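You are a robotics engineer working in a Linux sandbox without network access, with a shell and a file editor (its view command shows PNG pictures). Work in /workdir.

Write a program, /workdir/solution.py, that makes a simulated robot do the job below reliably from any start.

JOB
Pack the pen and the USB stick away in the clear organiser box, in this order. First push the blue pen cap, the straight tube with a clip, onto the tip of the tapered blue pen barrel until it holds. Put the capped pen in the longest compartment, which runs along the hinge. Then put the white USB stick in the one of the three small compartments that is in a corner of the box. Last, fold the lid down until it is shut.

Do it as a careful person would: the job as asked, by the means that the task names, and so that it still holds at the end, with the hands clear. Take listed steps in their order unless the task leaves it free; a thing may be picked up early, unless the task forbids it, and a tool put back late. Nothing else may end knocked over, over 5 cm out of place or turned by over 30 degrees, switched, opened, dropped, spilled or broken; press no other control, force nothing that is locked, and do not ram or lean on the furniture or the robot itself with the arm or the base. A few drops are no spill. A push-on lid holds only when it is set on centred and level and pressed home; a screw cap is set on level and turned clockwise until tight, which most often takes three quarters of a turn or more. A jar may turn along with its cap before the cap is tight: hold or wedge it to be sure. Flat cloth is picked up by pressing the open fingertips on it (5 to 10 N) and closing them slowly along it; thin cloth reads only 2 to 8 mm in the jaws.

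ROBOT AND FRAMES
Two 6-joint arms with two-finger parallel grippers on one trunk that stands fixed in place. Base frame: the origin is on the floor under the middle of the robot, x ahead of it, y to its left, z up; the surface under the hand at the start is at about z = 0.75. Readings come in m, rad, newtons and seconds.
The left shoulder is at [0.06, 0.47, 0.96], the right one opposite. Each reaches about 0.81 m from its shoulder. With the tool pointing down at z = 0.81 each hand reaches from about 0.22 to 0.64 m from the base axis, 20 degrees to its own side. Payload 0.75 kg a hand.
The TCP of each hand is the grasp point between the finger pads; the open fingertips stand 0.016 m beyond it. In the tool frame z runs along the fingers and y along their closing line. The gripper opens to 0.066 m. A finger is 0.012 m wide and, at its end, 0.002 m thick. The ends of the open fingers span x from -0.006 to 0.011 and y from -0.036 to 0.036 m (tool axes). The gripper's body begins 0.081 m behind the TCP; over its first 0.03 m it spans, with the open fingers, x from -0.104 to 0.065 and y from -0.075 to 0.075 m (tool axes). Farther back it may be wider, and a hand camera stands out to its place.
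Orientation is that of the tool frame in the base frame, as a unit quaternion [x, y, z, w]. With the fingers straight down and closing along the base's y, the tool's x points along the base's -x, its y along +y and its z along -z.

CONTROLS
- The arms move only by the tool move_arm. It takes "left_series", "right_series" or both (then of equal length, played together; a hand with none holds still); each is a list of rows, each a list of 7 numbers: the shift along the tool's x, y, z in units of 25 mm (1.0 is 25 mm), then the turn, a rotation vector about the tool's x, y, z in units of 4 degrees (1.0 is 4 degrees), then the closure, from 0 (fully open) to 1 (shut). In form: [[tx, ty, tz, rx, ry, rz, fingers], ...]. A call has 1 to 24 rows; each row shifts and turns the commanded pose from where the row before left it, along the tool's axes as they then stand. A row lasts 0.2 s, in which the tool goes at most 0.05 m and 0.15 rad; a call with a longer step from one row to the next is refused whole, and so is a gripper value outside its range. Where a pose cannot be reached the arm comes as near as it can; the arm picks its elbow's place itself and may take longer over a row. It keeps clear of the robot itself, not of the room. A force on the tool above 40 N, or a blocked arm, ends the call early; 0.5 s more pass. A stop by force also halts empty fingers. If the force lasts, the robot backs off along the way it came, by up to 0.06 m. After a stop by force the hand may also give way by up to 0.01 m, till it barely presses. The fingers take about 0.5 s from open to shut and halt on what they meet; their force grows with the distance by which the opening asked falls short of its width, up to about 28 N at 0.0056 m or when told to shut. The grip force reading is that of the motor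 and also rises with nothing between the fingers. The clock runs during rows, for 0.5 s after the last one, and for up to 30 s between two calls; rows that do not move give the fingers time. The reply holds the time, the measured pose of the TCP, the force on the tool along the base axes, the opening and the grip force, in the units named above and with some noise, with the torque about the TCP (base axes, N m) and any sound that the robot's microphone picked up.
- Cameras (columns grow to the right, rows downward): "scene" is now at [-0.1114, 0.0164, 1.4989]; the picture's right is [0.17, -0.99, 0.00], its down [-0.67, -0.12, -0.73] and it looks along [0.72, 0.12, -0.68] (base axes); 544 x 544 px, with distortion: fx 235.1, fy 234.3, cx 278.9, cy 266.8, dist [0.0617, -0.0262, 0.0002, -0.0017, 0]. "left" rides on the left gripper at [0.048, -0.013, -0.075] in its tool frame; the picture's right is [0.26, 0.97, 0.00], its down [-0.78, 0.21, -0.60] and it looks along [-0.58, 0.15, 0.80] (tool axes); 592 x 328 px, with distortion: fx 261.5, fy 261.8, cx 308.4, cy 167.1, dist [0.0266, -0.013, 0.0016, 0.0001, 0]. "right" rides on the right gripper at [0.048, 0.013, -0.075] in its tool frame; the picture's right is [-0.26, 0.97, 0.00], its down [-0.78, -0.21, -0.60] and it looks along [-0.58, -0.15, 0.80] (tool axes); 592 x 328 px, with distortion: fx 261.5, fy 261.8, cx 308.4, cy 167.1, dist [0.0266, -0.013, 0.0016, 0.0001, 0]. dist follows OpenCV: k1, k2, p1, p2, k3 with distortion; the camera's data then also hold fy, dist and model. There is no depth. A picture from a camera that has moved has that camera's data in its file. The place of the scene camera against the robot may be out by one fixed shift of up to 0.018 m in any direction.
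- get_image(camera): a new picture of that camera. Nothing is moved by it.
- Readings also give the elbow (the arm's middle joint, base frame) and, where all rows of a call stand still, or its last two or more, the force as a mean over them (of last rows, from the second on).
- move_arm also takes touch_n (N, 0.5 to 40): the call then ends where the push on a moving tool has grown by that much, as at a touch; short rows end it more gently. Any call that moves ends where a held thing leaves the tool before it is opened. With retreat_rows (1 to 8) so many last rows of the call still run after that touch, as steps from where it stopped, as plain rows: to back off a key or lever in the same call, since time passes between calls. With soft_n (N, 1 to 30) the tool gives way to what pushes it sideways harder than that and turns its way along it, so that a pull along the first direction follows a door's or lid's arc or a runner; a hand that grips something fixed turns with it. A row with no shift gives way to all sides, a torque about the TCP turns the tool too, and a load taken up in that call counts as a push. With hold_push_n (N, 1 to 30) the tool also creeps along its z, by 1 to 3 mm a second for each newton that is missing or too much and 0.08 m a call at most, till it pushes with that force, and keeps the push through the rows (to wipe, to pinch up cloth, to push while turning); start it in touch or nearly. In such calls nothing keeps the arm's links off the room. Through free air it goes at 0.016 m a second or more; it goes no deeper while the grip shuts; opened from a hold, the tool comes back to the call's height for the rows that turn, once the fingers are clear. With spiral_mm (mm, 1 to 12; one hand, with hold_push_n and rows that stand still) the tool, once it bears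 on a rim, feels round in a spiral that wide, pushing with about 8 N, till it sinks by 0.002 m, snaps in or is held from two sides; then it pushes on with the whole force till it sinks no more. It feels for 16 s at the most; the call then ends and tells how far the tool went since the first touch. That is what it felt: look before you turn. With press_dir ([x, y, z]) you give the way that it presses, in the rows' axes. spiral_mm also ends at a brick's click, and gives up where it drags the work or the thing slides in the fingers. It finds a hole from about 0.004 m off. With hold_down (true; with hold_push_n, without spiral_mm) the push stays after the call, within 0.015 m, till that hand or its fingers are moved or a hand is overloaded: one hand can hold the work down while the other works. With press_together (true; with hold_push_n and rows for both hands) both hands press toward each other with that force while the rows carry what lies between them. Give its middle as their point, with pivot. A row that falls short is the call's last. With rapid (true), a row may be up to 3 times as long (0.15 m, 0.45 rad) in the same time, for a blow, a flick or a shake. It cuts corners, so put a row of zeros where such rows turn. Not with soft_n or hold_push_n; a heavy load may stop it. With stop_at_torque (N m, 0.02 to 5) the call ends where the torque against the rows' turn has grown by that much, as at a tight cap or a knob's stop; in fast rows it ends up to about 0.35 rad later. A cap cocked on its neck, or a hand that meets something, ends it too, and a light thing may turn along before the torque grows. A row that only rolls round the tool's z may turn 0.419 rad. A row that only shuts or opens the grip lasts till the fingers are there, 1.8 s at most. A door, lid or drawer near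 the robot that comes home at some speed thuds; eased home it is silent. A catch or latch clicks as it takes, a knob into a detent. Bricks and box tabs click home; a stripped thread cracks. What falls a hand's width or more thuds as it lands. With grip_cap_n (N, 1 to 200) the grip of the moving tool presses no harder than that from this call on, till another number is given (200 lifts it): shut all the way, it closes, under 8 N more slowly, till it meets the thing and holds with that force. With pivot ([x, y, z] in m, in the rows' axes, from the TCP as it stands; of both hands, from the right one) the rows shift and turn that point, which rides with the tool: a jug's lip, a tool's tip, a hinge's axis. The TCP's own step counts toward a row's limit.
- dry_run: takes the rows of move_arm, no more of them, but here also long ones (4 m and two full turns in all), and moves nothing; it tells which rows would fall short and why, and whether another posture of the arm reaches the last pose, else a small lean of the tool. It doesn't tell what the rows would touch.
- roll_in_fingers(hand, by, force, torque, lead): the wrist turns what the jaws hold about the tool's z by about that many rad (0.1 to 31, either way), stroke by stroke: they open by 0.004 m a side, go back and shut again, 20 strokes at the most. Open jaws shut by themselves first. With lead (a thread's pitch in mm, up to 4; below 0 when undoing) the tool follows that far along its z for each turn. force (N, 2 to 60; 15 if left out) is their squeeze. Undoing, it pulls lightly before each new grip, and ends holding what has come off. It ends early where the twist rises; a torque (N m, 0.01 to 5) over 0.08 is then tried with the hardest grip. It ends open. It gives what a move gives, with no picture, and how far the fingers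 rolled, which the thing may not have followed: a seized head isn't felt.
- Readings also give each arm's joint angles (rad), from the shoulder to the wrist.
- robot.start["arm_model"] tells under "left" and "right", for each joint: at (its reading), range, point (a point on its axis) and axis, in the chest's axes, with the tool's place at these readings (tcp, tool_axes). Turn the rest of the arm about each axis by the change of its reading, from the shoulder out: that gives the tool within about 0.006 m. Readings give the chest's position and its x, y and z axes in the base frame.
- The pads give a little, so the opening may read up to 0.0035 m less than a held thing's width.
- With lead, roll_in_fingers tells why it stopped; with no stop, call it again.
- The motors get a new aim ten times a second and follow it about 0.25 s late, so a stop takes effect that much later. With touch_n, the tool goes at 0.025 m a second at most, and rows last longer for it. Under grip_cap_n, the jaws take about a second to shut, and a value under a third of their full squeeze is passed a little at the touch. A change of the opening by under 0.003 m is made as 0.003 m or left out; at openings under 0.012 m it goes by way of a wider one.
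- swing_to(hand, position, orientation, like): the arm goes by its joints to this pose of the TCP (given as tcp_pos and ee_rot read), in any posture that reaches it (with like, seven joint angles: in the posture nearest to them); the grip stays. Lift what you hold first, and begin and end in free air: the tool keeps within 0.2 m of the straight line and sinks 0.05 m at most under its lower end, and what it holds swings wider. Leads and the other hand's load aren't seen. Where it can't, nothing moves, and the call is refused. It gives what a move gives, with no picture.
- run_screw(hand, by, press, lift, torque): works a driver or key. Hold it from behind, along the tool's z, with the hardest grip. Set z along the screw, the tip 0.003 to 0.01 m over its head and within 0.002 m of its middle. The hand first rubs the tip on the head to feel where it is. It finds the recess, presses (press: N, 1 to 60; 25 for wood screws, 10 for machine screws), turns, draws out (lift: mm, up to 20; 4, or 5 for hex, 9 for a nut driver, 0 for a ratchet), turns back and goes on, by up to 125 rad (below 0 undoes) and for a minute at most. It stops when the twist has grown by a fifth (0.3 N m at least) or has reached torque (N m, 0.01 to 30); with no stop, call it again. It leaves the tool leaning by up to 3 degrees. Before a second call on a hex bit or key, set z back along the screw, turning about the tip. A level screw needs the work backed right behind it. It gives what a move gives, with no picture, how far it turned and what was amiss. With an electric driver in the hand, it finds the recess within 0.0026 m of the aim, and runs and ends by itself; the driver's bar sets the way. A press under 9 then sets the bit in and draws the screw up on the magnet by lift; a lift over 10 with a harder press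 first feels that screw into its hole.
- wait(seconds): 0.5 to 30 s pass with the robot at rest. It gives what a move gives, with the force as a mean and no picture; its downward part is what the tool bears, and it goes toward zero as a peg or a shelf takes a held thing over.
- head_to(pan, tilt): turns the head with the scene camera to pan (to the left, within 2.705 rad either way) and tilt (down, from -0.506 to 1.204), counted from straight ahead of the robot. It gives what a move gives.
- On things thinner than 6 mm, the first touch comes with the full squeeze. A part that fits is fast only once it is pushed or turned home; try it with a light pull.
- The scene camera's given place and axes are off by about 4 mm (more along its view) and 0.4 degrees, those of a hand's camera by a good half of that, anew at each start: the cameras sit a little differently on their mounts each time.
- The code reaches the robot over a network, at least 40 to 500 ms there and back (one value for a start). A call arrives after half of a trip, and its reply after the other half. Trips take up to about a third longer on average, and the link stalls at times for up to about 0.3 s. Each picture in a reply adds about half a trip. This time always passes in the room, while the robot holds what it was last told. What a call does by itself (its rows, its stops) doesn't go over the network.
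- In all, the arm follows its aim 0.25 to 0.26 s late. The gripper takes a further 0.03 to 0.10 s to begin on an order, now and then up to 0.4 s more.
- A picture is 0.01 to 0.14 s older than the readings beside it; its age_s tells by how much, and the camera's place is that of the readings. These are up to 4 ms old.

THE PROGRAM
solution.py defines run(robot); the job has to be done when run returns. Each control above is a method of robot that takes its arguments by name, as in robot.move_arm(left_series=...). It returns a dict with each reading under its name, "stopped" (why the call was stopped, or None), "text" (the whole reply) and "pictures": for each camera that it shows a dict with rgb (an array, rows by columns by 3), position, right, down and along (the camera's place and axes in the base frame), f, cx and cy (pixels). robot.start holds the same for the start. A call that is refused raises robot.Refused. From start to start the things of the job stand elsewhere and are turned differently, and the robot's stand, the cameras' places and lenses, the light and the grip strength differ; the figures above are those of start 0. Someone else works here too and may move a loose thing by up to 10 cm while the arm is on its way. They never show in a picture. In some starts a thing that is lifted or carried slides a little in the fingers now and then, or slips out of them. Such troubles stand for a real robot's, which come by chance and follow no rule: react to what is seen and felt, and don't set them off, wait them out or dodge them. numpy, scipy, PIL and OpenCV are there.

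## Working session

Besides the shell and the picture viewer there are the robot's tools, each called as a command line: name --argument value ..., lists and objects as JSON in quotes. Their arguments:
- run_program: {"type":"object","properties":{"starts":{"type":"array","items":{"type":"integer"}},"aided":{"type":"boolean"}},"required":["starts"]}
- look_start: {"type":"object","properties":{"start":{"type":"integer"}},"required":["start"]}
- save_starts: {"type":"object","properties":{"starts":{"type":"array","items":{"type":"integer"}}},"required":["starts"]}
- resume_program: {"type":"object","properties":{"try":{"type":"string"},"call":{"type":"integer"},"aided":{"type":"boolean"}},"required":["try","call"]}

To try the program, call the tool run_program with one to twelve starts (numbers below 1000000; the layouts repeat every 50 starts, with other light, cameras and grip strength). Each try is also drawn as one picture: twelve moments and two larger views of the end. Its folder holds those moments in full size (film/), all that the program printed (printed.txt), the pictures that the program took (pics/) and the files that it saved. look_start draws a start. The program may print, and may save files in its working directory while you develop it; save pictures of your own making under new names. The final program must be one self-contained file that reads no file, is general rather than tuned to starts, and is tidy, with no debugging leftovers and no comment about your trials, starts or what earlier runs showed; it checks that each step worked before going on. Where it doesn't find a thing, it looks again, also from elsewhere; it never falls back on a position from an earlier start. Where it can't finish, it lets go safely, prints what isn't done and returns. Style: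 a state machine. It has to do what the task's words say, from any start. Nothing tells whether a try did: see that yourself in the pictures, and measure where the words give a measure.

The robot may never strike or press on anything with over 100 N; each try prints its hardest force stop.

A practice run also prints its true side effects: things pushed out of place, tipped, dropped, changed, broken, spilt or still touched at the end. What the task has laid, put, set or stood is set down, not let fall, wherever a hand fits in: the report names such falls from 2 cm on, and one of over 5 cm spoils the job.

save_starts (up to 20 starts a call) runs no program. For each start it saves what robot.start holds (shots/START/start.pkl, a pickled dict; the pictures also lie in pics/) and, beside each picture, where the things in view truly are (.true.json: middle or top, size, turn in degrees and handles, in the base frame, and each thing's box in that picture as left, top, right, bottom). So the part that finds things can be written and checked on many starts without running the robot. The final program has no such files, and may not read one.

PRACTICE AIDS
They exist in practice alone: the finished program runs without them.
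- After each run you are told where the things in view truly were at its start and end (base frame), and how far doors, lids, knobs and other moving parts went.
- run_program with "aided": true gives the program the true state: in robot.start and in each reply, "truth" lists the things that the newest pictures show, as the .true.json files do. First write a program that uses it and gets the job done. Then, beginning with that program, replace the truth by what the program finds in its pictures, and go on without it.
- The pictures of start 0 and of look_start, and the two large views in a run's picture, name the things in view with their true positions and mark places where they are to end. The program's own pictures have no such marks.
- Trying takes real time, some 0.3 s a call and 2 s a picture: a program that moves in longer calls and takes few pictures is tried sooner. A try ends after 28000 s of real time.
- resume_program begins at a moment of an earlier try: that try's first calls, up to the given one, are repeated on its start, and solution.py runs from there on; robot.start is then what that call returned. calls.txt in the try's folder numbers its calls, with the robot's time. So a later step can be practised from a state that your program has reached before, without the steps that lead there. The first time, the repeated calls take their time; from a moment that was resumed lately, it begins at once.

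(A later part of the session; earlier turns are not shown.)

View /workdir/v/m.png

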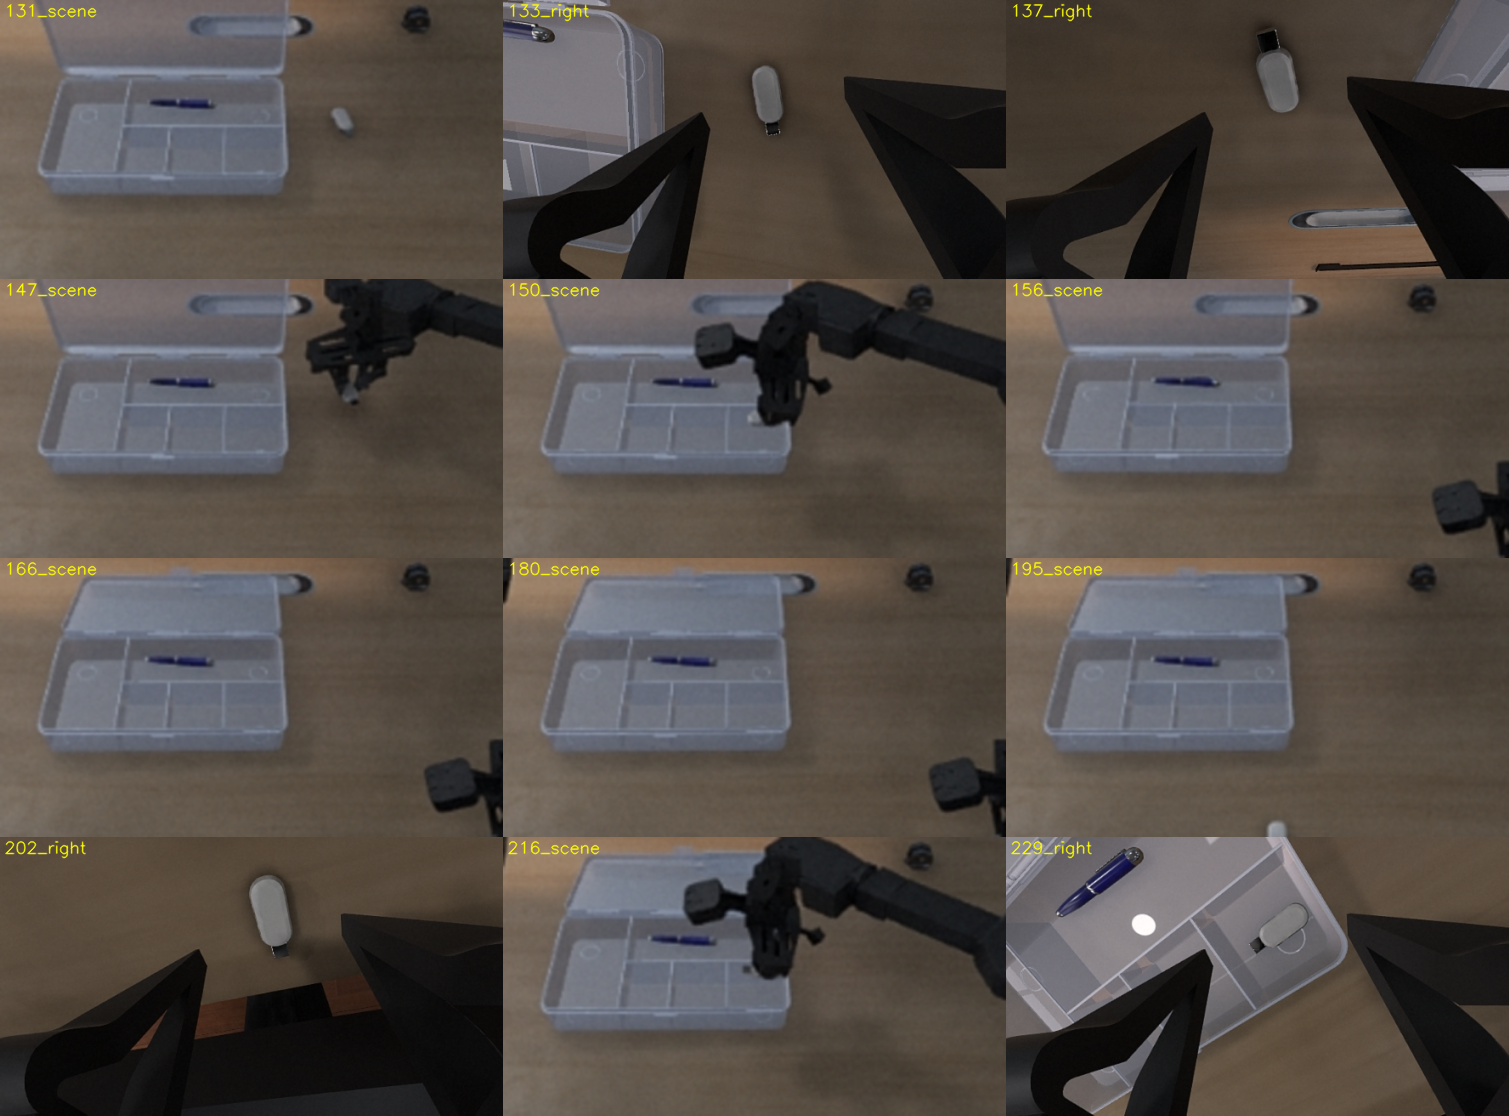

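```bash
cd /workdir && ls && cmp solution.py v/final_030.py && echo same && wc -l src/*.py && ls runs 2>/dev/null | tail -20
```

```text
__pycache__
boxm.pkl
cal.py
e.py
ea.py
edit.py
err0.py
fit1.pkl
fit1.py
fit2.pkl
fit2.py
fit3.py
fr.pkl
fr.py
fr2.py
fr3.py
fr4.py
fr5.py
geo.py
ik1.py
kin.py
lib0.py
log9.pkl
mk.sh
mont.py
off.py
pics
plot.py
pm.py
rec.py
replay.py
runs
sh.py
shots
solution.py
src
st1.py
start0
t1.py
t10.py
t11.py
t12.py
t13.py
t14.py
t15.py
t16.py
t17.py
t18.py
t19.py
t2.py
t20.py
t21.py
t22.py
t23.py
t24.py
t25.py
t26.py
t27.py
t28.py
t29.py
t3.py
t30.py
t31.py
t32.py
t33.py
t4.py
t5.py
t6.py
t7.py
t8.py
t9.py
tab.py
tr.py
v
x1.py
x2.py
x3.py
x4.py
x5.py
same
  174 src/a_base.py
  186 src/b_box.py
  210 src/c_pieces.py
  301 src/d_rig.py
  153 src/e_plan.py
   99 src/e_zcap.py
  478 src/f_job.py
 1601 total
031_start43
031_start44
031_start45
031_start46
031_start47
031_start48
031_start49
032_start120549
032_start240014
032_start29947
032_start377025
032_start456772
032_start48213
032_start581260
032_start664418
032_start731904
032_start813339
032_start905536
032_start998835
replay
```

```bash
cd /workdir && cat src/f_job.py
```

```text
# ---------------------------------------------------------------- the job

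class State(enum.Enum):
    SURVEY = "measure the box"
    TAKE_CAP = "pick up the cap"
    TAKE_BARREL = "pick up the barrel"
    JOIN = "push the cap onto the barrel"
    TAKE_PEN = "pick up the capped pen"
    STOW_PEN = "put the pen in the long compartment"
    TAKE_STICK = "pick up the USB stick"
    STOW_STICK = "put the USB stick in the corner compartment"
    RAISE_LID = "raise the lid, which has fallen back"
    FOLD_LID = "fold the lid down"
    TRY_LID = "make sure that the lid is shut"
    DONE = "finish"


# Heading, roll and pitch of the left hand for its pictures of the box; the right hand mirrors them.
SURVEY_TURNS = [(225, 30, 40), (180, 30, -10), (135, 0, -10), (90, 0, -10), (45, -30, 40)]
# Where a hand's camera looks for what the scene camera can't see: behind the stand, and in and beside the box.
BLIND_SPOTS = [(0.2, 0.0, TABLE), (0.2, 0.2, TABLE), (0.2, -0.2, TABLE)]
BLIND_SPOTS_AT_BOX = [(0, -0.1, 0), (0, 0.1, 0), (0, -0.25, 0), (0, 0.25, 0)]
ATTEMPTS = 8


class Job:
    """The state machine. Each state does one step and checks it; what is known then picks the next."""

    def __init__(self, robot):
        self.rig = Rig(robot)
        self.left, self.right = self.arms = self.rig.arms
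        self.room = None
        self.sighting = None  # the box's place as the scene camera alone last showed it
        self.state, self.done = State.SURVEY, set()
        self.setbacks = dict.fromkeys(State, 0)
        self.steps = {
            State.SURVEY: self.survey,
            State.TAKE_CAP: lambda: self.take(CAP, [self.left], [0]),
            State.TAKE_BARREL: lambda: self.take(BARREL, [self.right], [0]),
            State.JOIN: self.join,
            State.TAKE_PEN: lambda: self.take(PEN, self.arms, [0, 180], LONG_COMPARTMENT),
            State.STOW_PEN: lambda: self.stow(PEN, LONG_COMPARTMENT),
            State.TAKE_STICK: lambda: self.take(STICK, self.arms, [0, 180], CORNER_COMPARTMENT),
            State.STOW_STICK: lambda: self.stow(STICK, CORNER_COMPARTMENT),
            State.RAISE_LID: self.raise_lid,
            State.FOLD_LID: self.fold_lid,
            State.TRY_LID: self.try_lid,
        }

    def next_state(self):
        if State.SURVEY not in self.done:
            return State.SURVEY
        if State.JOIN not in self.done:
            if self.left.held is not CAP:
                return State.TAKE_CAP
            return State.JOIN if self.right.held is BARREL else State.TAKE_BARREL
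        if State.STOW_PEN not in self.done:
            return State.STOW_PEN if self.holder(PEN) else State.TAKE_PEN
        if State.STOW_STICK not in self.done:
            return State.STOW_STICK if self.holder(STICK) else State.TAKE_STICK
        if self.room.lid == FALLEN:
            return State.RAISE_LID
        return next((state for state in (State.FOLD_LID, State.TRY_LID) if state not in self.done), State.DONE)

    def run(self):
        while self.state is not State.DONE:
            print(f"Next: {self.state.value}.")
            try:
                self.steps[self.state]()
                self.done.add(self.state)
            except (Setback, ValueError) as setback:  # a fit raises ValueError on a picture that shows too little
                print(f"Setback: {setback}.")
                self.setbacks[self.state] += 1
                self.recover()
                if self.setbacks[self.state] >= ATTEMPTS:
                    return self.give_up()
            self.state = self.next_state()
        print("Done: the capped pen and the USB stick are in their compartments and the lid is shut.")

    # ------------------------------------------------------------ moving about

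    def holder(self, piece):
        return next((arm for arm in self.arms if arm.held is piece), None)

    def other(self, arm):
        return self.right if arm is self.left else self.left

    def go(self, arm, pose):
        end = arm.joints_for(pose)
        if end is None:
            raise Setback(f"the {arm.name} arm can't reach {pose[:3, 3].round(3)}")
        self.rig.travel({arm: route(self.room, arm, end)})

    def stand_aside(self, arm):
        """Out of the other hand's way and out of the scene camera's view; low, with a piece in hand."""
        end = parked(arm)
        if arm.held:
            options = [(abs(turned) + 500 * abs(y - 0.3), [hand_pose((0.25, y * arm.side, TABLE + 0.055),
                                                                       bearing(arm.pose[:3, 0]) + turned)])
                       for y in (0.3, 0.26) for turned in (0, 30, -30)]
            poses = first_feasible(self.room, arm, options, arm.points, 0.01)
            end = end if poses is None else arm.joints_for(poses[0])
        if np.abs(end - arm.q).max() > 0.08:
            self.rig.travel({arm: route(self.room, arm, end)})

    def draw_back(self, arm):
        """Back along the fingers till the hand is free; beside the box it veers off, as the rim juts out."""
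        local = carry(np.linalg.inv(self.room.box), arm.pose[:3, 3])[:2]
        outside = local - np.clip(local, -BOX_HALF, BOX_HALF)
        veers = outside.any() and self.room.clearance(carry(arm.pose, arm.points)) < 0.01
        away = self.room.box[:3, :2] @ unit(outside) if veers else np.zeros(3)
        for distance in np.arange(0.03, 0.11, 0.02):
            pose = shifted(backed(arm.pose, distance), 0.4 * distance * away)
            if self.room.clearance(carry(pose, arm.points)) > 0.012:
                break
        self.rig.line({arm: pose}, step=0.012)

    def recover(self):
        """After a setback: see what is still held, and free both hands."""
        self.rig.take(self.rig.robot.wait(seconds=1))
        if self.rig.heard("pop") and not self.holder(PEN):
            self.done.discard(State.JOIN)
        for arm in self.arms if self.room else ():
            arm.still_holds()
            if np.abs(parked(arm) - arm.q).max() > 0.15:
                with contextlib.suppress(Setback):
                    self.draw_back(arm)
        for arm in self.arms if self.room else ():
            with contextlib.suppress(Setback):
                self.stand_aside(arm)
            arm.still_holds()

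    def give_up(self):
        """Lay down what is held, move the hands clear, and tell what is left undone."""
        for arm in self.arms if self.room else ():
            with contextlib.suppress(Setback):
                if arm.still_holds():
                    self.put_down(arm)
                self.stand_aside(arm)
        goals = (State.JOIN, State.STOW_PEN, State.STOW_STICK, State.FOLD_LID, State.TRY_LID)
        print("Not done: " + "; ".join(state.value for state in goals if state not in self.done) + ".")

    # ------------------------------------------------------------ looking

    def survey(self):
        """Find the box, then calibrate arms and cameras on pictures of it from many sides."""
        rig, attempt = self.rig, self.setbacks[State.SURVEY]
        rig.travel({arm: np.linspace(arm.q, parked(arm), 11) for arm in self.arms})
        rig.take(rig.robot.head_to(pan=0.35 * ((attempt + 1) % 3 - 1), tilt=0.9 - 0.05 * attempt))
        views = [rig.look()]
        place, support = find_box(views[0])
        if support < 55:
            raise Setback("the box is not to be seen")
        self.room = Room(place, UPRIGHT)
        views += self.box_views(self.left) + self.box_views(self.right)
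        for spread in (9, 6, 3):
            box, supports = flat_frame(*place), []
            for view in views[1:]:
                view.pose = camera_pose(view, view.arm.error)
                supports.append(aim_at_box(view, box, spread).support(box))
            fitting = [view for view, support in zip(views[1:], supports) if support > max(60, 0.65 * max(supports))]
            place, supports = rig.calibrate(views[:1] + fitting, place)
        if min(sum(view.arm is arm for view in fitting) for arm in self.arms) < 3 or np.median(supports) < 80:
            raise Setback("the pictures of the box don't agree")
        self.room = Room(place, lid_angle(views[0], flat_frame(*place)) or UPRIGHT)
        self.sighting = refit_box(views[:1], place)[0]

    def box_views(self, arm):
        """Pictures of the box from several sides by this arm's camera."""
        views, target = [], carry(self.room.box, (-0.01, 0.015 * (arm.side - 1), RIM))
        for heading, roll, pitch in SURVEY_TURNS:
            turned = hand_pose((0, 0, 0), heading * arm.side, roll * arm.side, pitch)
            hand = aimed(arm, turned, target, (0, 0.1, 1), 0.33)
            options = [(k, [shifted(hand, [-0.02 * k, 0.02 * k * arm.side, 0])]) for k in range(4)]
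            poses = first_feasible(self.room, arm, options, arm.points, 0.05)
            if poses:
                self.go(arm, poses[0])
                views.append(self.rig.look(arm))
        self.stand_aside(arm)
        return views

    def follow_box(self):
        """Measure the box anew if the scene camera shows it moved, and return that camera's picture."""
        view = self.rig.look()
        place, support, moved = track_box(view, self.sighting)
        if moved and support >= 70:
            self.room = Room(place, self.room.lid)
            free, other = sorted(self.arms, key=lambda arm: arm.held is not None)
            self.stand_aside(other)
            self.room = Room(refit_box([view, *self.box_views(free)], place, (5, 3, 2))[0], self.room.lid)
            view = self.rig.look()
            self.sighting = refit_box([view], self.room.place)[0]
        return view

    def check_box(self):
        _, support, moved = track_box(self.rig.look(), self.sighting)
        if moved or support < 55:
            raise Setback("the box is no longer where it was")

    def patches_near(self, view, piece, place):
        return sorted(find_patches(view, piece, place - 0.15, place + 0.15, self.room), key=lambda p: p.misfit(piece))

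    def locate(self, piece, arms):
        """The pose of a lying piece: sought where the scene camera hints at it, then where that camera can't see."""
        for arm in self.arms:
            self.stand_aside(arm)
        hints = find_patches(self.follow_box(), piece, (0.17, -0.55), (0.66, 0.55), self.room)
        hints.sort(key=lambda p: p.misfit(piece) + 10 * min(math.dist(p.centre, arm.chain.points[1]) for arm in arms))
        places = [patch.centre for patch in hints if patch.misfit(piece) < 3.5][:4]
        return self.search(piece, arms, [*places, *np.array(BLIND_SPOTS), *carry(self.room.box, BLIND_SPOTS_AT_BOX)])

    def search(self, piece, arms, places):
        """The pose of a lying piece, from a hand picture taken right above it. Tries the places in turn."""
        seen = []
        while places and len(seen) < 14:
            place = places.pop(0)
            if any(math.dist(place, earlier) < 0.015 for earlier in seen):
                continue
            seen.append(place)
            view = self.look_at(place, arms)
            for patch in reversed(self.patches_near(view, piece, place) if view else []):
                misfit = patch.misfit(piece)
                if math.dist(patch.centre, place) > 0.025:
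                    if misfit < 1.3:
                        places.insert(0, patch.centre)
                    elif misfit < 4:
                        places.append(patch.centre)
                elif misfit < 1 and misfit <= min(patch.misfit(CAP), patch.misfit(BARREL)):
                    return lying_pose(view, piece, patch)
        raise Setback(f"the {piece.name} is not to be found")

    def look_at(self, place, arms):
        """A picture from above the place by a free hand, one of these arms' if it can be."""
        for arm in sorted(self.arms, key=lambda arm: (arm not in arms, math.dist(place, arm.chain.points[1]))):
            pose = plan_look(self.room, arm, place)
            if pose is not None:
                if arm.held:
                    self.stand_aside(self.other(arm))
                    self.put_down(arm)
                self.stand_aside(self.other(arm))
                if arm.closure:
                    self.rig.fingers(arm, FULL_OPENING)
                self.go(arm, pose)
                return self.rig.look(arm)
        return None

    # ------------------------------------------------------------ taking and putting down

    def take(self, piece, arms, turns, compartment=None):
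        """Pick the piece up; if it lies badly for these arms, move it to a better place first."""
        lying = self.locate(piece, arms)
        if compartment is not None and self.lies_in(compartment, piece, lying):
            self.done.add(State.STOW_PEN if piece is PEN else State.STOW_STICK)
            return
        plans = []
        for arm, turned in itertools.product(arms, turns):
            poses = plan_take(self.room, arm, piece, lying, [turned])
            if poses and compartment is None:
                plans.append((0, arm, poses))
            elif poses:
                onward = plan_stow(self.room, arm, piece, np.linalg.inv(poses[-1]) @ lying, compartment, poses[-1])
                if onward:
                    plans.append((onward[0] + 20 * math.acos(min(1.0, -poses[-1][2, 2])), arm, poses))
        if plans:
            self.pick_up(*min(plans, key=lambda plan: plan[0])[1:], piece, lying)
            return
        for arm in sorted(self.arms, key=lambda arm: math.dist(lying[:3, 3], arm.chain.points[1])):
            poses = plan_take(self.room, arm, piece, lying, [0, 180])
            if poses:
                if arm.held:
                    self.stand_aside(self.other(arm))
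                    self.put_down(arm)
                self.pick_up(arm, poses, piece, lying)
                self.put_down(arm)
                raise Setback(f"the {piece.name} had to be laid elsewhere first")
        raise Setback(f"the {piece.name} lies where the fingers can't get at it")

    def lies_in(self, compartment, piece, lying):
        ends = piece.core(np.linalg.inv(self.room.box) @ lying)[:, :2]
        return bool(np.all((ends > compartment[0]) & (ends < compartment[1])))

    def pick_up(self, arm, poses, piece, lying):
        """Look once more that the piece is still there, grip it, lift it, and feel that it came along."""
        rig = self.rig
        above, near, on = poses
        self.stand_aside(self.other(arm))
        if arm.closure:
            rig.fingers(arm, FULL_OPENING)
        self.go(arm, above)
        patches = self.patches_near(rig.look(arm), piece, lying[:3, 3])
        shifts = [carry(np.linalg.inv(lying), patch.centre)[:2] - (piece.span.mean(), 0)
                  for patch in patches if abs(patch.axis @ lying[:3, 0]) > 0.98]
        if not any(np.all(np.abs(shift) < (0.007, 0.004)) for shift in shifts):
            raise Setback(f"the {piece.name} is no longer where it was")
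        rig.fingers(arm, piece.width + PLAY)
        rig.line({arm: near})
        rig.line({arm: backed(on, 0.006)}, step=0.008, within=0.002)
        self.touch_down(arm, on)
        along = (np.linalg.inv(arm.pose) @ lying)[0, 3]
        rig.fingers(arm, 0)
        arm.held, arm.grip = piece, np.linalg.inv(on) @ lying
        arm.grip[:2, 3] = along, 0
        if not arm.still_holds():
            rig.fingers(arm, piece.width + PLAY)
            raise Setback(f"the fingers missed the {piece.name}")
        self.draw_back(arm)
        arm.check_hold()

    def touch_down(self, arm, on):
        """Feel for the table with the fingertips; what it shows corrects the arm's height."""
        self.rig.line({arm: on}, step=0.003)
        self.rig.press({arm: on}, on[:3, 3], {arm: -5 * UP})
        height = arm.pose[2, 3] - on[2, 3]
        if height > 0.006:
            raise Setback("the fingertips came down on something")
        arm.error[8] -= height
        self.rig.line({arm: on}, within=0.0015)

    def set_down(self, arm, poses):
        """Lower the piece from the first pose to the last, let go, and come up the same way."""
        rig, piece = self.rig, arm.held
        for pose in poses:
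            rig.line({arm: pose}, step=0.006)
            arm.check_hold()
            if arm.pose[2, 3] - pose[2, 3] > 0.007:
                raise Setback(f"something is in the way of the {piece.name}")
        rig.line({arm: poses[-1]}, within=0.002)
        lying = arm.pose @ arm.grip
        rig.fingers(arm, arm.opening + LET_GO)
        arm.held = None
        rig.line({arm: poses[0]}, step=0.008)
        return lying

    def put_down(self, arm):
        """Lay the piece on a free spot before the box, in reach of both arms and with its head to the other piece."""
        piece, view = arm.held, self.rig.look()
        others = [patch.centre for kind in (CAP, STICK)
                  for patch in find_patches(view, kind, (0.2, -0.3), (0.45, 0.3), self.room)]
        options = []
        for x, y, turned in itertools.product((0.24, 0.27), np.arange(-0.12, 0.17, 0.03), (0, 30, -30, 60, -60, 180)):
            lying = frame((x, y, TABLE), spin("z", (0 if piece is CAP else 180) + turned))
            hand = lowered(lying @ np.linalg.inv(arm.grip), arm.points, TABLE + 0.002)
            crowded = sum(max(0.0, 0.09 - math.dist(other, lying[:3, 3])) for other in others)
            options.append((abs(y - (0.12 if piece is CAP else -0.03)) + 10 * crowded + abs(turned) / 300,
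                            [backed(hand, 0.05), hand]))
        poses = first_feasible(self.room, arm, options, hand_points(piece.width + LET_GO, piece, arm.grip), 0.008)
        if poses is None:
            raise Setback(f"there is no place to lay the {piece.name}")
        self.go(arm, poses[0])
        self.set_down(arm, poses)

    def stow(self, piece, compartment):
        """Lay the held piece in the compartment, and look that it is there."""
        arm = self.holder(piece)
        self.stand_aside(self.other(arm))
        self.follow_box()
        plan = plan_stow(self.room, arm, piece, arm.grip, compartment, arm.pose)
        if plan is None or self.setbacks[self.state] % 3 == 2:
            self.put_down(arm)
            raise Setback(f"the {piece.name} was laid down to be taken anew")
        self.go(arm, plan[1][0])
        arm.check_hold()
        self.check_box()
        place = self.set_down(arm, plan[1])[:3, 3]
        around = [place + shift for shift in 0.02 * np.array([[0, 0, 0], [-1, 0, 0], [0, -1, 0], [0, 1, 0]])]
        if not self.lies_in(compartment, piece, self.search(piece, [arm], around)):
            raise Setback(f"the {piece.name} is not in its compartment")

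    # ------------------------------------------------------------ capping the pen

    def join(self):
        """Hold the pieces side by side to measure them, slide them together and press till the cap snaps."""
        left, right = self.arms
        if self.setbacks[State.JOIN] % 3 == 2:
            for arm in self.arms:
                self.put_down(arm)
                self.stand_aside(arm)
            raise Setback("cap and barrel were laid down to be taken anew")
        capping = Capping(self.rig, self.room)
        self.go(right, capping.barrel_hand(capping.cap_hand(), 0.0, 0.06))
        self.go(left, capping.cap_hand())
        capping.measure()
        try:
            capping.enter()
            capping.press_home()
        except Setback:
            with contextlib.suppress(Setback):
                capping.withdraw()
            raise
        self.done.add(State.JOIN)
        self.hand_over()

    def hand_over(self):
        """Leave the capped pen to the hand that can best lay it in the box."""
        grips = {self.left: self.left.grip @ np.linalg.inv(CAP_IN_PEN),
                 self.right: self.right.grip @ np.linalg.inv(BARREL_IN_PEN)}
        plans = {arm: plan_stow(self.room, arm, PEN, grips[arm], LONG_COMPARTMENT, arm.pose) for arm in self.arms}
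        keeper = min(self.arms, key=lambda arm: plans[arm][0] if plans[arm] else math.inf)
        giver = self.other(keeper)
        self.rig.fingers(giver, 0.035)
        keeper.held, keeper.grip, giver.held = PEN, grips[keeper], None
        self.rig.line({giver: backed(giver.pose, 0.06)}, step=0.012)
        keeper.check_hold()

    # ------------------------------------------------------------ the lid

    def see_lid(self, view):
        """Whether the lid shows as open; its angle is noted."""
        angle = lid_angle(view, self.room.box)
        self.room = Room(self.room.place, angle or self.room.lid)
        return angle is not None

    def reach_for_lid(self, plan, opening):
        """Bring the nearest hand for which there is a plan to its first pose."""
        edge = carry(lid_frame(self.room.box, self.room.lid), (0, 0, LID_LENGTH))
        for arm in sorted(self.arms, key=lambda arm: math.dist(edge, arm.chain.points[1])):
            poses = plan(self.room, arm)
            if poses:
                self.stand_aside(self.other(arm))
                self.rig.fingers(arm, opening)
                self.go(arm, poses[0])
                return arm, poses
        raise Setback("the lid is out of reach")

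    def raise_lid(self):
        """Lift the lid by its side edge till it stands again."""
        rig = self.rig
        self.follow_box()
        arm, poses = self.reach_for_lid(plan_raise, FULL_OPENING)
        self.check_box()
        rig.line({arm: poses[1]}, step=0.008)
        rig.play({arm: arm.path_through(poses[2:-3], arm.q)})
        for pose, step in zip(poses[-3:], (0.001, 0.003, 0.01)):
            rig.line({arm: pose}, step)
        self.room = Room(self.room.place, RAISED)
        self.stand_aside(arm)
        self.see_lid(self.follow_box())
        if self.room.lid == FALLEN:
            raise Setback("the lid still lies behind the box")

    def fold_lid(self):
        """Take the lid's edge loosely between the fingers, lead it down, and slip the lower finger out."""
        rig = self.rig
        for arm in self.arms:
            self.stand_aside(arm)
        if not self.see_lid(self.follow_box()) and not self.setbacks[State.TRY_LID]:
            return  # it seems to be down already; the next state feels whether it is
        if self.room.lid == FALLEN:
            raise Setback("the lid has fallen back")
        arm, poses = self.reach_for_lid(plan_fold, STRADDLE)
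        self.check_box()
        rig.line({arm: poses[1]}, step=0.01)
        rig.play({arm: arm.path_through(poses[2:-4], arm.q)})
        rig.line({arm: poses[-2]}, step=0.004, within=0.002)
        rig.line({arm: poses[-1]}, step=0.003)
        rig.line({arm: shifted(arm.pose, 0.07 * UP)})
        self.stand_aside(arm)

    def try_lid(self):
        """See that the lid no longer shows as open, and feel with the fingertips that it lies on the box."""
        if self.see_lid(self.rig.look()):
            self.done.discard(State.FOLD_LID)
            raise Setback("the lid is still open")
        arm, (above, on) = self.reach_for_lid(plan_press, 0.004)
        self.rig.line({arm: backed(on, 0.008)}, step=0.01)
        self.rig.line({arm: backed(on, -0.01)}, step=0.003)
        height = arm.pose[2, 3] - on[2, 3]
        self.rig.line({arm: above}, step=0.01)
        self.stand_aside(arm)
        if height < -0.005:
            self.done.discard(State.FOLD_LID)
        if abs(height) > 0.005:
            raise Setback("the lid is not shut")


def run(robot):
    Job(robot).run()
```

```bash
cd /workdir && cat src/a_base.py src/b_box.py
```

```text
"""Cap the pen, pack it and the USB stick in the organiser box, and shut the lid.

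Lengths are in metres. A pose is a 4 x 4 matrix in the base frame. "As read" is what the motors
report; every other pose is corrected by a calibration made on the box at the start of the job.
The state machine, Job, stands at the end of the file.
"""
import contextlib
import enum
import itertools
import math

import cv2
import numpy as np
from scipy import ndimage
from scipy.optimize import least_squares
from scipy.spatial.transform import Rotation

TABLE = 0.75
UP = np.array([0.0, 0.0, 1.0])


class Setback(Exception):
    """A step did not work; the state machine decides how to go on."""


# ---------------------------------------------------------------- geometry

def turn(vector):
    return cv2.Rodrigues(np.asarray(vector, float))[0]


def turn_vector(matrix):
    return Rotation.from_matrix(matrix).as_rotvec()


def unit(vector):
    vector = np.asarray(vector, float)
    return vector / np.linalg.norm(vector, axis=-1, keepdims=True)


def spin(axis, degrees):
    return turn(np.eye(3)["xyz".index(axis)] * math.radians(degrees))


def frame(position=(0, 0, 0), rotation=np.eye(3)):
    pose = np.eye(4)
    pose[:3, :3], pose[:3, 3] = rotation, position
    return pose


def flat_frame(x, y, yaw):
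    return frame((x, y, TABLE), turn(UP * yaw))


def carry(pose, points):
    return np.asarray(points, float) @ pose[:3, :3].T + pose[:3, 3]


def shifted(pose, shift):
    return frame(pose[:3, 3] + shift, pose[:3, :3])


def gap(a, b):
    """Shift and turn, along the base axes, that take pose a to pose b."""
    return np.r_[b[:3, 3] - a[:3, 3], turn_vector(b[:3, :3] @ a[:3, :3].T)]


def bearing(direction):
    return math.degrees(math.atan2(direction[1], direction[0]))


def hand_pose(position, heading, roll=0.0, pitch=0.0):
    """Fingers down and tool x at the heading, then rolled about tool x and pitched about tool y."""
    return frame(position, spin("z", heading) @ spin("x", 180 + roll) @ spin("y", pitch))


def backed(hand, distance):
    return hand @ frame((0, 0, -distance))


def between(a, b, part):
    change = part * gap(a, b)
    return frame(a[:3, 3] + change[:3], turn(change[3:]) @ a[:3, :3])


def resampled(points, marks, at):
    """The rows of points, which stand at the marks, interpolated at other marks."""
    return np.transpose([np.interp(at, marks, column) for column in np.transpose(points)])


class Chain:
    """The kinematics of one arm."""

    def __init__(self, model, chest):
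        self.used = [j for j, (low, high) in enumerate(model["range"]) if high > low]
        self.zero = np.array(model["at"])[self.used]
        self.low, self.high = np.array(model["range"])[self.used].T
        self.axes = unit(np.array(model["axis"])[self.used])
        self.points = np.array(model["point"])[self.used] + chest
        axes = Rotation.from_matrix(np.transpose(model["tool_axes"])).as_matrix()
        self.tool = frame(np.add(model["tcp"], chest), axes)

    def links(self, q):
        moved = [np.eye(4)]
        for axis, point, angle in zip(self.axes, self.points, q - self.zero):
            rotation = turn(axis * angle)
            moved.append(moved[-1] @ frame(point - rotation @ point, rotation))
        return moved

    def pose(self, q):
        return self.links(q)[-1] @ self.tool

    def jacobian(self, q, point):
        links = self.links(q)
        axes = [link[:3, :3] @ axis for link, axis in zip(links, self.axes)]
        points = [carry(link, on_axis) for link, on_axis in zip(links, self.points)]
        return np.vstack([np.cross(axes, point - points).T, np.transpose(axes)])

    def solve(self, goal, q):
        """The joint angles near q that give the pose, or None."""
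        for _ in range(40):
            pose = self.pose(q)
            miss = gap(pose, goal)
            if np.abs(miss).max() < 1e-6:
                return q
            jac = self.jacobian(q, pose[:3, 3])
            step = np.linalg.solve(jac.T @ jac + 1e-6 * np.eye(6), jac.T @ miss)
            q = q + step * min(1.0, 0.3 / np.abs(step).max())
        return None


# ---------------------------------------------------------------- pictures

class View:
    """A picture with the pose of its camera (x right, y down, z along the view)."""

    def __init__(self, picture, arm=None):
        self.arm = arm
        self.rgb = np.asarray(picture["rgb"], np.float32)
        self.lens = np.array([[picture["f"], 0, picture["cx"]],
                              [0, picture.get("fy", picture["f"]), picture["cy"]], [0, 0, 1]])
        self.dist = np.array(picture.get("dist", np.zeros(5)), float)
        axes = np.transpose([picture["right"], picture["down"], picture["along"]])
        self.as_read = frame(picture["position"], Rotation.from_matrix(axes).as_matrix())
        self.pose = self.as_read

    def pixels(self, local):
        depth = np.maximum(local[..., 2], 1e-3)
        x, y = local[..., 0] / depth, local[..., 1] / depth
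        k1, k2, p1, p2, k3 = self.dist
        r2 = np.minimum(x * x + y * y, 2.5)
        scale = 1 + r2 * (k1 + r2 * (k2 + r2 * k3))
        plane = np.stack([x * scale + 2 * p1 * x * y + p2 * (r2 + 2 * x * x),
                          y * scale + 2 * p2 * x * y + p1 * (r2 + 2 * y * y)], -1)
        return plane * self.lens.diagonal()[:2] + self.lens[:2, 2]

    def project(self, points, pose=None):
        pose = self.pose if pose is None else pose
        return self.pixels((np.asarray(points) - pose[:3, 3]) @ pose[:3, :3])

    def ridges(self):
        """How much thin lines stand out brighter than their surroundings."""
        blue = cv2.GaussianBlur(self.rgb[..., 2], (0, 0), 0.7)
        ground = cv2.morphologyEx(blue, cv2.MORPH_OPEN, cv2.getStructuringElement(cv2.MORPH_ELLIPSE, (7, 7)))
        return np.minimum((blue - ground) / (ground + 0.5 * blue.mean()), 0.2)


def warmth(rgb):
    return (rgb[..., 0] - rgb[..., 2]) / (rgb[..., 0] + rgb[..., 2] + 20)


def sample(image, pixels, outside=0.0):
    return ndimage.map_coordinates(image, [pixels[..., 1], pixels[..., 0]], order=1, cval=outside)


# ---------------------------------------------------------------- the box
# Its frame: origin on the table under its middle, x toward the hinge, y along the hinge.

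BOX_HALF = np.array([0.098, 0.1705])
RIM = 0.054
HINGE = np.array([0.104, 0.0, 0.053])
FLOOR = 0.002
LID_LENGTH = 0.2
LID_DEPTH = 0.013
SHUT_HEIGHT = 0.064
UPRIGHT = 90  # the lid's angles are in degrees from shut
FALLEN = 192  # the lid lies on the table behind the box
LONG_COMPARTMENT = np.array([[-0.001, -0.1675], [0.095, 0.0635]])
CORNER_COMPARTMENT = np.array([[-0.089, -0.167], [-0.003, -0.085]])


def lid_frame(box, angle):
    """Origin on the hinge, x out of the lid's outer face, z toward its free edge."""
    return box @ frame(HINGE, spin("y", angle - 90))


def box_lines():
    """Points on the box's bright lines, their directions, and how well each line marks a place."""
    straight = [((-0.095, -0.15), (-0.095, 0.15), 0.3), ((0.099, -0.15), (0.099, 0.15), 0.0),
                ((-0.07, 0.17), (0.08, 0.17), 0.3), ((-0.07, -0.17), (0.08, -0.17), 0.3),
                ((-0.0025, -0.16), (-0.0025, 0.06), 1.0), ((-0.08, 0.0656), (0.085, 0.0656), 1.0),
                ((-0.08, -0.0836), (-0.01, -0.0836), 1.0), ((-0.08, -0.0038), (-0.01, -0.0038), 1.0)]
    rows = []
    for a, b, trust in straight:
        for point in np.linspace(a, b, round(math.dist(a, b) / 0.008)):
            rows.append([*point, RIM, *unit(np.subtract(b, a)), 0, trust])
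    for x in (-0.0607, 0.0655):
        for y in (-0.135, 0.135):
            for angle in np.arange(12) * math.pi / 6:
                c, s = math.cos(angle), math.sin(angle)
                rows.append([x + 0.0136 * c, y + 0.0136 * s, 0.003, -s, c, 0, 1.0])
    rows = np.array(rows)
    return rows[:, :3], rows[:, 3:6], rows[:, 6]


BOX_POINTS, BOX_DIRECTIONS, BOX_TRUST = box_lines()


class BoxMatch:
    """The bright lines of a picture that lie within reach (pixels) of where the box's should be."""

    def __init__(self, view, box, reach):
        self.view = view
        pixels = view.project(carry(box, BOX_POINTS))
        along = unit(view.project(carry(box, BOX_POINTS + 1e-3 * BOX_DIRECTIONS)) - pixels)
        across = along[:, ::-1] * [-1, 1]
        steps = np.arange(-reach, reach + 0.01, 0.25)
        line, ridges = pixels[:, None] + steps[:, None] * across[:, None], view.ridges()
        strength = np.mean([sample(ridges, line + k * along[:, None]) for k in (-1, 0, 1)], 0)
        best = (strength * np.exp(-0.5 * (steps / reach) ** 2)).argmax(1)
        found = (strength.max(1) > 0.035) & (best > 0) & (best < len(steps) - 1) & (BOX_TRUST > 0)
        self.points, self.weighted = BOX_POINTS[found], (across * BOX_TRUST[:, None])[found]
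        self.pixels = (pixels + steps[best, None] * across)[found]

    def misses(self, box, camera):
        return ((self.view.project(carry(box, self.points), camera) - self.pixels) * self.weighted).sum(1)

    def support(self, box):
        """How many of the matched points agree with this pose of the box."""
        misses = self.misses(box, self.view.pose) / np.linalg.norm(self.weighted, axis=1)
        return int((np.abs(misses) < 0.8).sum())


def robust_fit(misses, start):
    return least_squares(misses, start, loss="soft_l1", f_scale=0.5, x_scale="jac", max_nfev=30).x


def find_box(view):
    """The box's x, y and yaw from a picture of the whole table, and how many points support it."""
    cell, half = 0.003, 66
    xs, ys = np.arange(0.1, 0.9, cell), np.arange(-0.55, 0.55, cell)
    grid = np.stack([*np.meshgrid(xs, ys, indexing="ij"), np.full((len(xs), len(ys)), TABLE + RIM)], -1)
    plan = sample(np.minimum(view.ridges(), 0.08), view.project(grid)).astype(np.float32)
    best = (-np.inf, None)
    for yaw in np.radians(np.arange(-60, 61, 2)):
        cells = np.round(BOX_POINTS[BOX_POINTS[:, 2] == RIM] @ turn(UP * yaw).T / cell).astype(int) + half
        lines = np.zeros((2 * half + 1,) * 2, np.float32)
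        lines[cells[:, 0], cells[:, 1]] = 1
        pattern = cv2.GaussianBlur(lines, (0, 0), 1.2) - cv2.GaussianBlur(lines, (0, 0), 5)
        _, score, _, (j, i) = cv2.minMaxLoc(cv2.matchTemplate(plan, pattern, cv2.TM_CCORR))
        if score > best[0]:
            best = (score, np.array([xs[i + half], ys[j + half], yaw]))
    return refit_box([view], best[1])


def refit_box(views, place, reaches=(3, 2)):
    """The box's place, refined on these pictures, and how many points support it."""
    for reach in reaches:
        matches, start = [BoxMatch(view, flat_frame(*place), reach) for view in views], place
        place = robust_fit(lambda p: np.concatenate(
            [*(match.misses(flat_frame(*p), match.view.pose) for match in matches), (p - start) * 10]), start)
    return place, sum(match.support(flat_frame(*place)) for match in matches)


def track_box(view, last):
    """The box's place and its support, and whether that is away from the last place."""
    near, anywhere = refit_box([view], last), find_box(view)
    place, support = anywhere if anywhere[1] > 1.2 * near[1] else near
    return place, support, np.linalg.norm((place - last) / [0.003, 0.003, 0.05]) > 1


def aim_at_box(view, box, spread):
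    """Correct a hand picture's camera pose, wrong by up to spread degrees, till the box fits."""
    ridges = cv2.GaussianBlur(np.minimum(view.ridges(), 0.12), (0, 0), 2.0)
    ridges -= cv2.GaussianBlur(ridges, (0, 0), 8.0)
    fine, coarse = np.arange(-spread, spread + 0.1, 0.75), np.arange(-spread, spread + 0.1, 2.0)
    turns = np.radians(np.stack(np.meshgrid(fine, fine, coarse), -1).reshape(-1, 3))
    turns = Rotation.from_rotvec(turns).as_matrix()
    local = carry(np.linalg.inv(view.pose) @ box, BOX_POINTS)
    scores = np.concatenate([sample(ridges, view.pixels(local @ part)).sum(1) for part in np.array_split(turns, 8)])
    start = view.pose @ frame(rotation=turns[scores.argmax()])
    change = np.zeros(6)
    view.pose = start
    for reach in (7, 5, 3):
        match = BoxMatch(view, box, reach)
        change = robust_fit(lambda c: np.r_[match.misses(box, start @ frame(c[:3], turn(c[3:]))), c * 30], change)
        view.pose = start @ frame(change[:3], turn(change[3:]))
    return match


def lid_angle(view, box):
    """The angle of the lid, standing or fallen back; None if it doesn't show as open.

    At that angle its outline parts bare table from table seen through the lid.
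    """
    rows = [[y, z, np.sign(y), 0] for y in (-0.17, 0.17) for z in np.arange(0.06, 0.19, 0.008)]
    rows = np.array(rows + [[y, LID_LENGTH, 0, 1] for y in np.arange(-0.15, 0.151, 0.01)])
    angles = [*range(70, 106), FALLEN]
    outlines = (np.insert(rows[:, :2] + way * rows[:, 2:], 0, 0.005, 1) for way in (0.008, -0.006))
    outside, inside = (view.project([carry(lid_frame(box, angle), outline) for angle in angles])
                       for outline in outlines)
    rgb = cv2.GaussianBlur(view.rgb, (0, 0), 0.8)
    warmer, darker = (sample(image, outside) - sample(image, inside) for image in (warmth(rgb), -rgb[..., 2]))
    shares = ((warmer > 0.04) & (darker > 0)).mean(1)
    standing = ndimage.gaussian_filter1d(shares[:-1], 1.5)
    if shares[-1] > max(0.2, standing.max()):
        return FALLEN
    return angles[standing.argmax()] if standing.max() > 0.4 else None


def block(pose, low, high):
    """A cuboid between two corners in the pose's frame, as the inverse of its own pose and its half size."""
    return np.linalg.inv(pose @ frame(np.add(low, high) / 2)), np.subtract(high, low) / 2


class Room:
    """The box, its lid and the robot's stand, as blocks to keep clear of."""

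    WALLS = [(-0.098, -0.17, -0.092, 0.17), (0.096, -0.17, 0.101, 0.17), (-0.098, -0.1715, 0.1, -0.167),
             (-0.098, 0.167, 0.1, 0.1715), (-0.0035, -0.17, -0.001, 0.066), (-0.095, 0.0645, 0.1, 0.0667),
             (-0.095, -0.085, -0.002, -0.0825), (-0.095, -0.005, -0.002, -0.0027)]
    # The upright lid topples at a touch, so its face, side rims and latch edge are padded.
    LID_GUARD = [(0.0, -0.17, 0.17, 0.0, 0.2), (-0.01, -0.18, -0.155, 0.0, 0.2), (-0.01, 0.155, 0.18, 0.0, 0.2),
                 (-0.02, -0.18, 0.18, 0.185, 0.222)]

    def __init__(self, place, lid):
        self.place, self.box, self.lid = place, flat_frame(*place), lid
        hinged = lid_frame(self.box, lid)
        stand = block(np.eye(4), (-0.4, -0.7, 0.0), (0.165, 0.7, 0.83))
        walls = [block(self.box, (x0, y0, 0), (x1, y1, RIM + 0.001)) for x0, y0, x1, y1 in self.WALLS]
        guard = [block(hinged, (x, y0, z0), (0.05, y1, z1)) for x, y0, y1, z0, z1 in self.LID_GUARD]
        self.inverses, self.halves = map(np.array, zip(stand, *walls, *guard))
        self.hulls = [stand, block(self.box, (*-BOX_HALF, 0), (*BOX_HALF, RIM)),
                      block(hinged, (0, -BOX_HALF[1], 0), (LID_DEPTH, BOX_HALF[1], LID_LENGTH))]

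    def clearance(self, points):
        """The least distance from the points to a block; below 0 where one is inside."""
        local = points @ self.inverses[:, :3, :3].swapaxes(1, 2) + self.inverses[:, None, :3, 3]
        beyond = np.abs(local) - self.halves[:, None]
        return (np.linalg.norm(np.maximum(beyond, 0), axis=-1) + np.minimum(beyond.max(-1), 0)).min()

    def hides(self, eye, points):
        """Which of the points lie in or behind the box, the lid or the stand."""
        hidden = np.zeros(points.shape[:-1], bool)
        for inverse, half in self.hulls:
            start = carry(inverse, eye)
            ray = carry(inverse, points) - start + 1e-9
            a, b = (-half - 0.006 - start) / ray, (half + 0.006 - start) / ray
            hidden |= np.maximum(np.minimum(a, b).max(-1), 0) < np.minimum(np.maximum(a, b).min(-1), 1)
        return hidden
```

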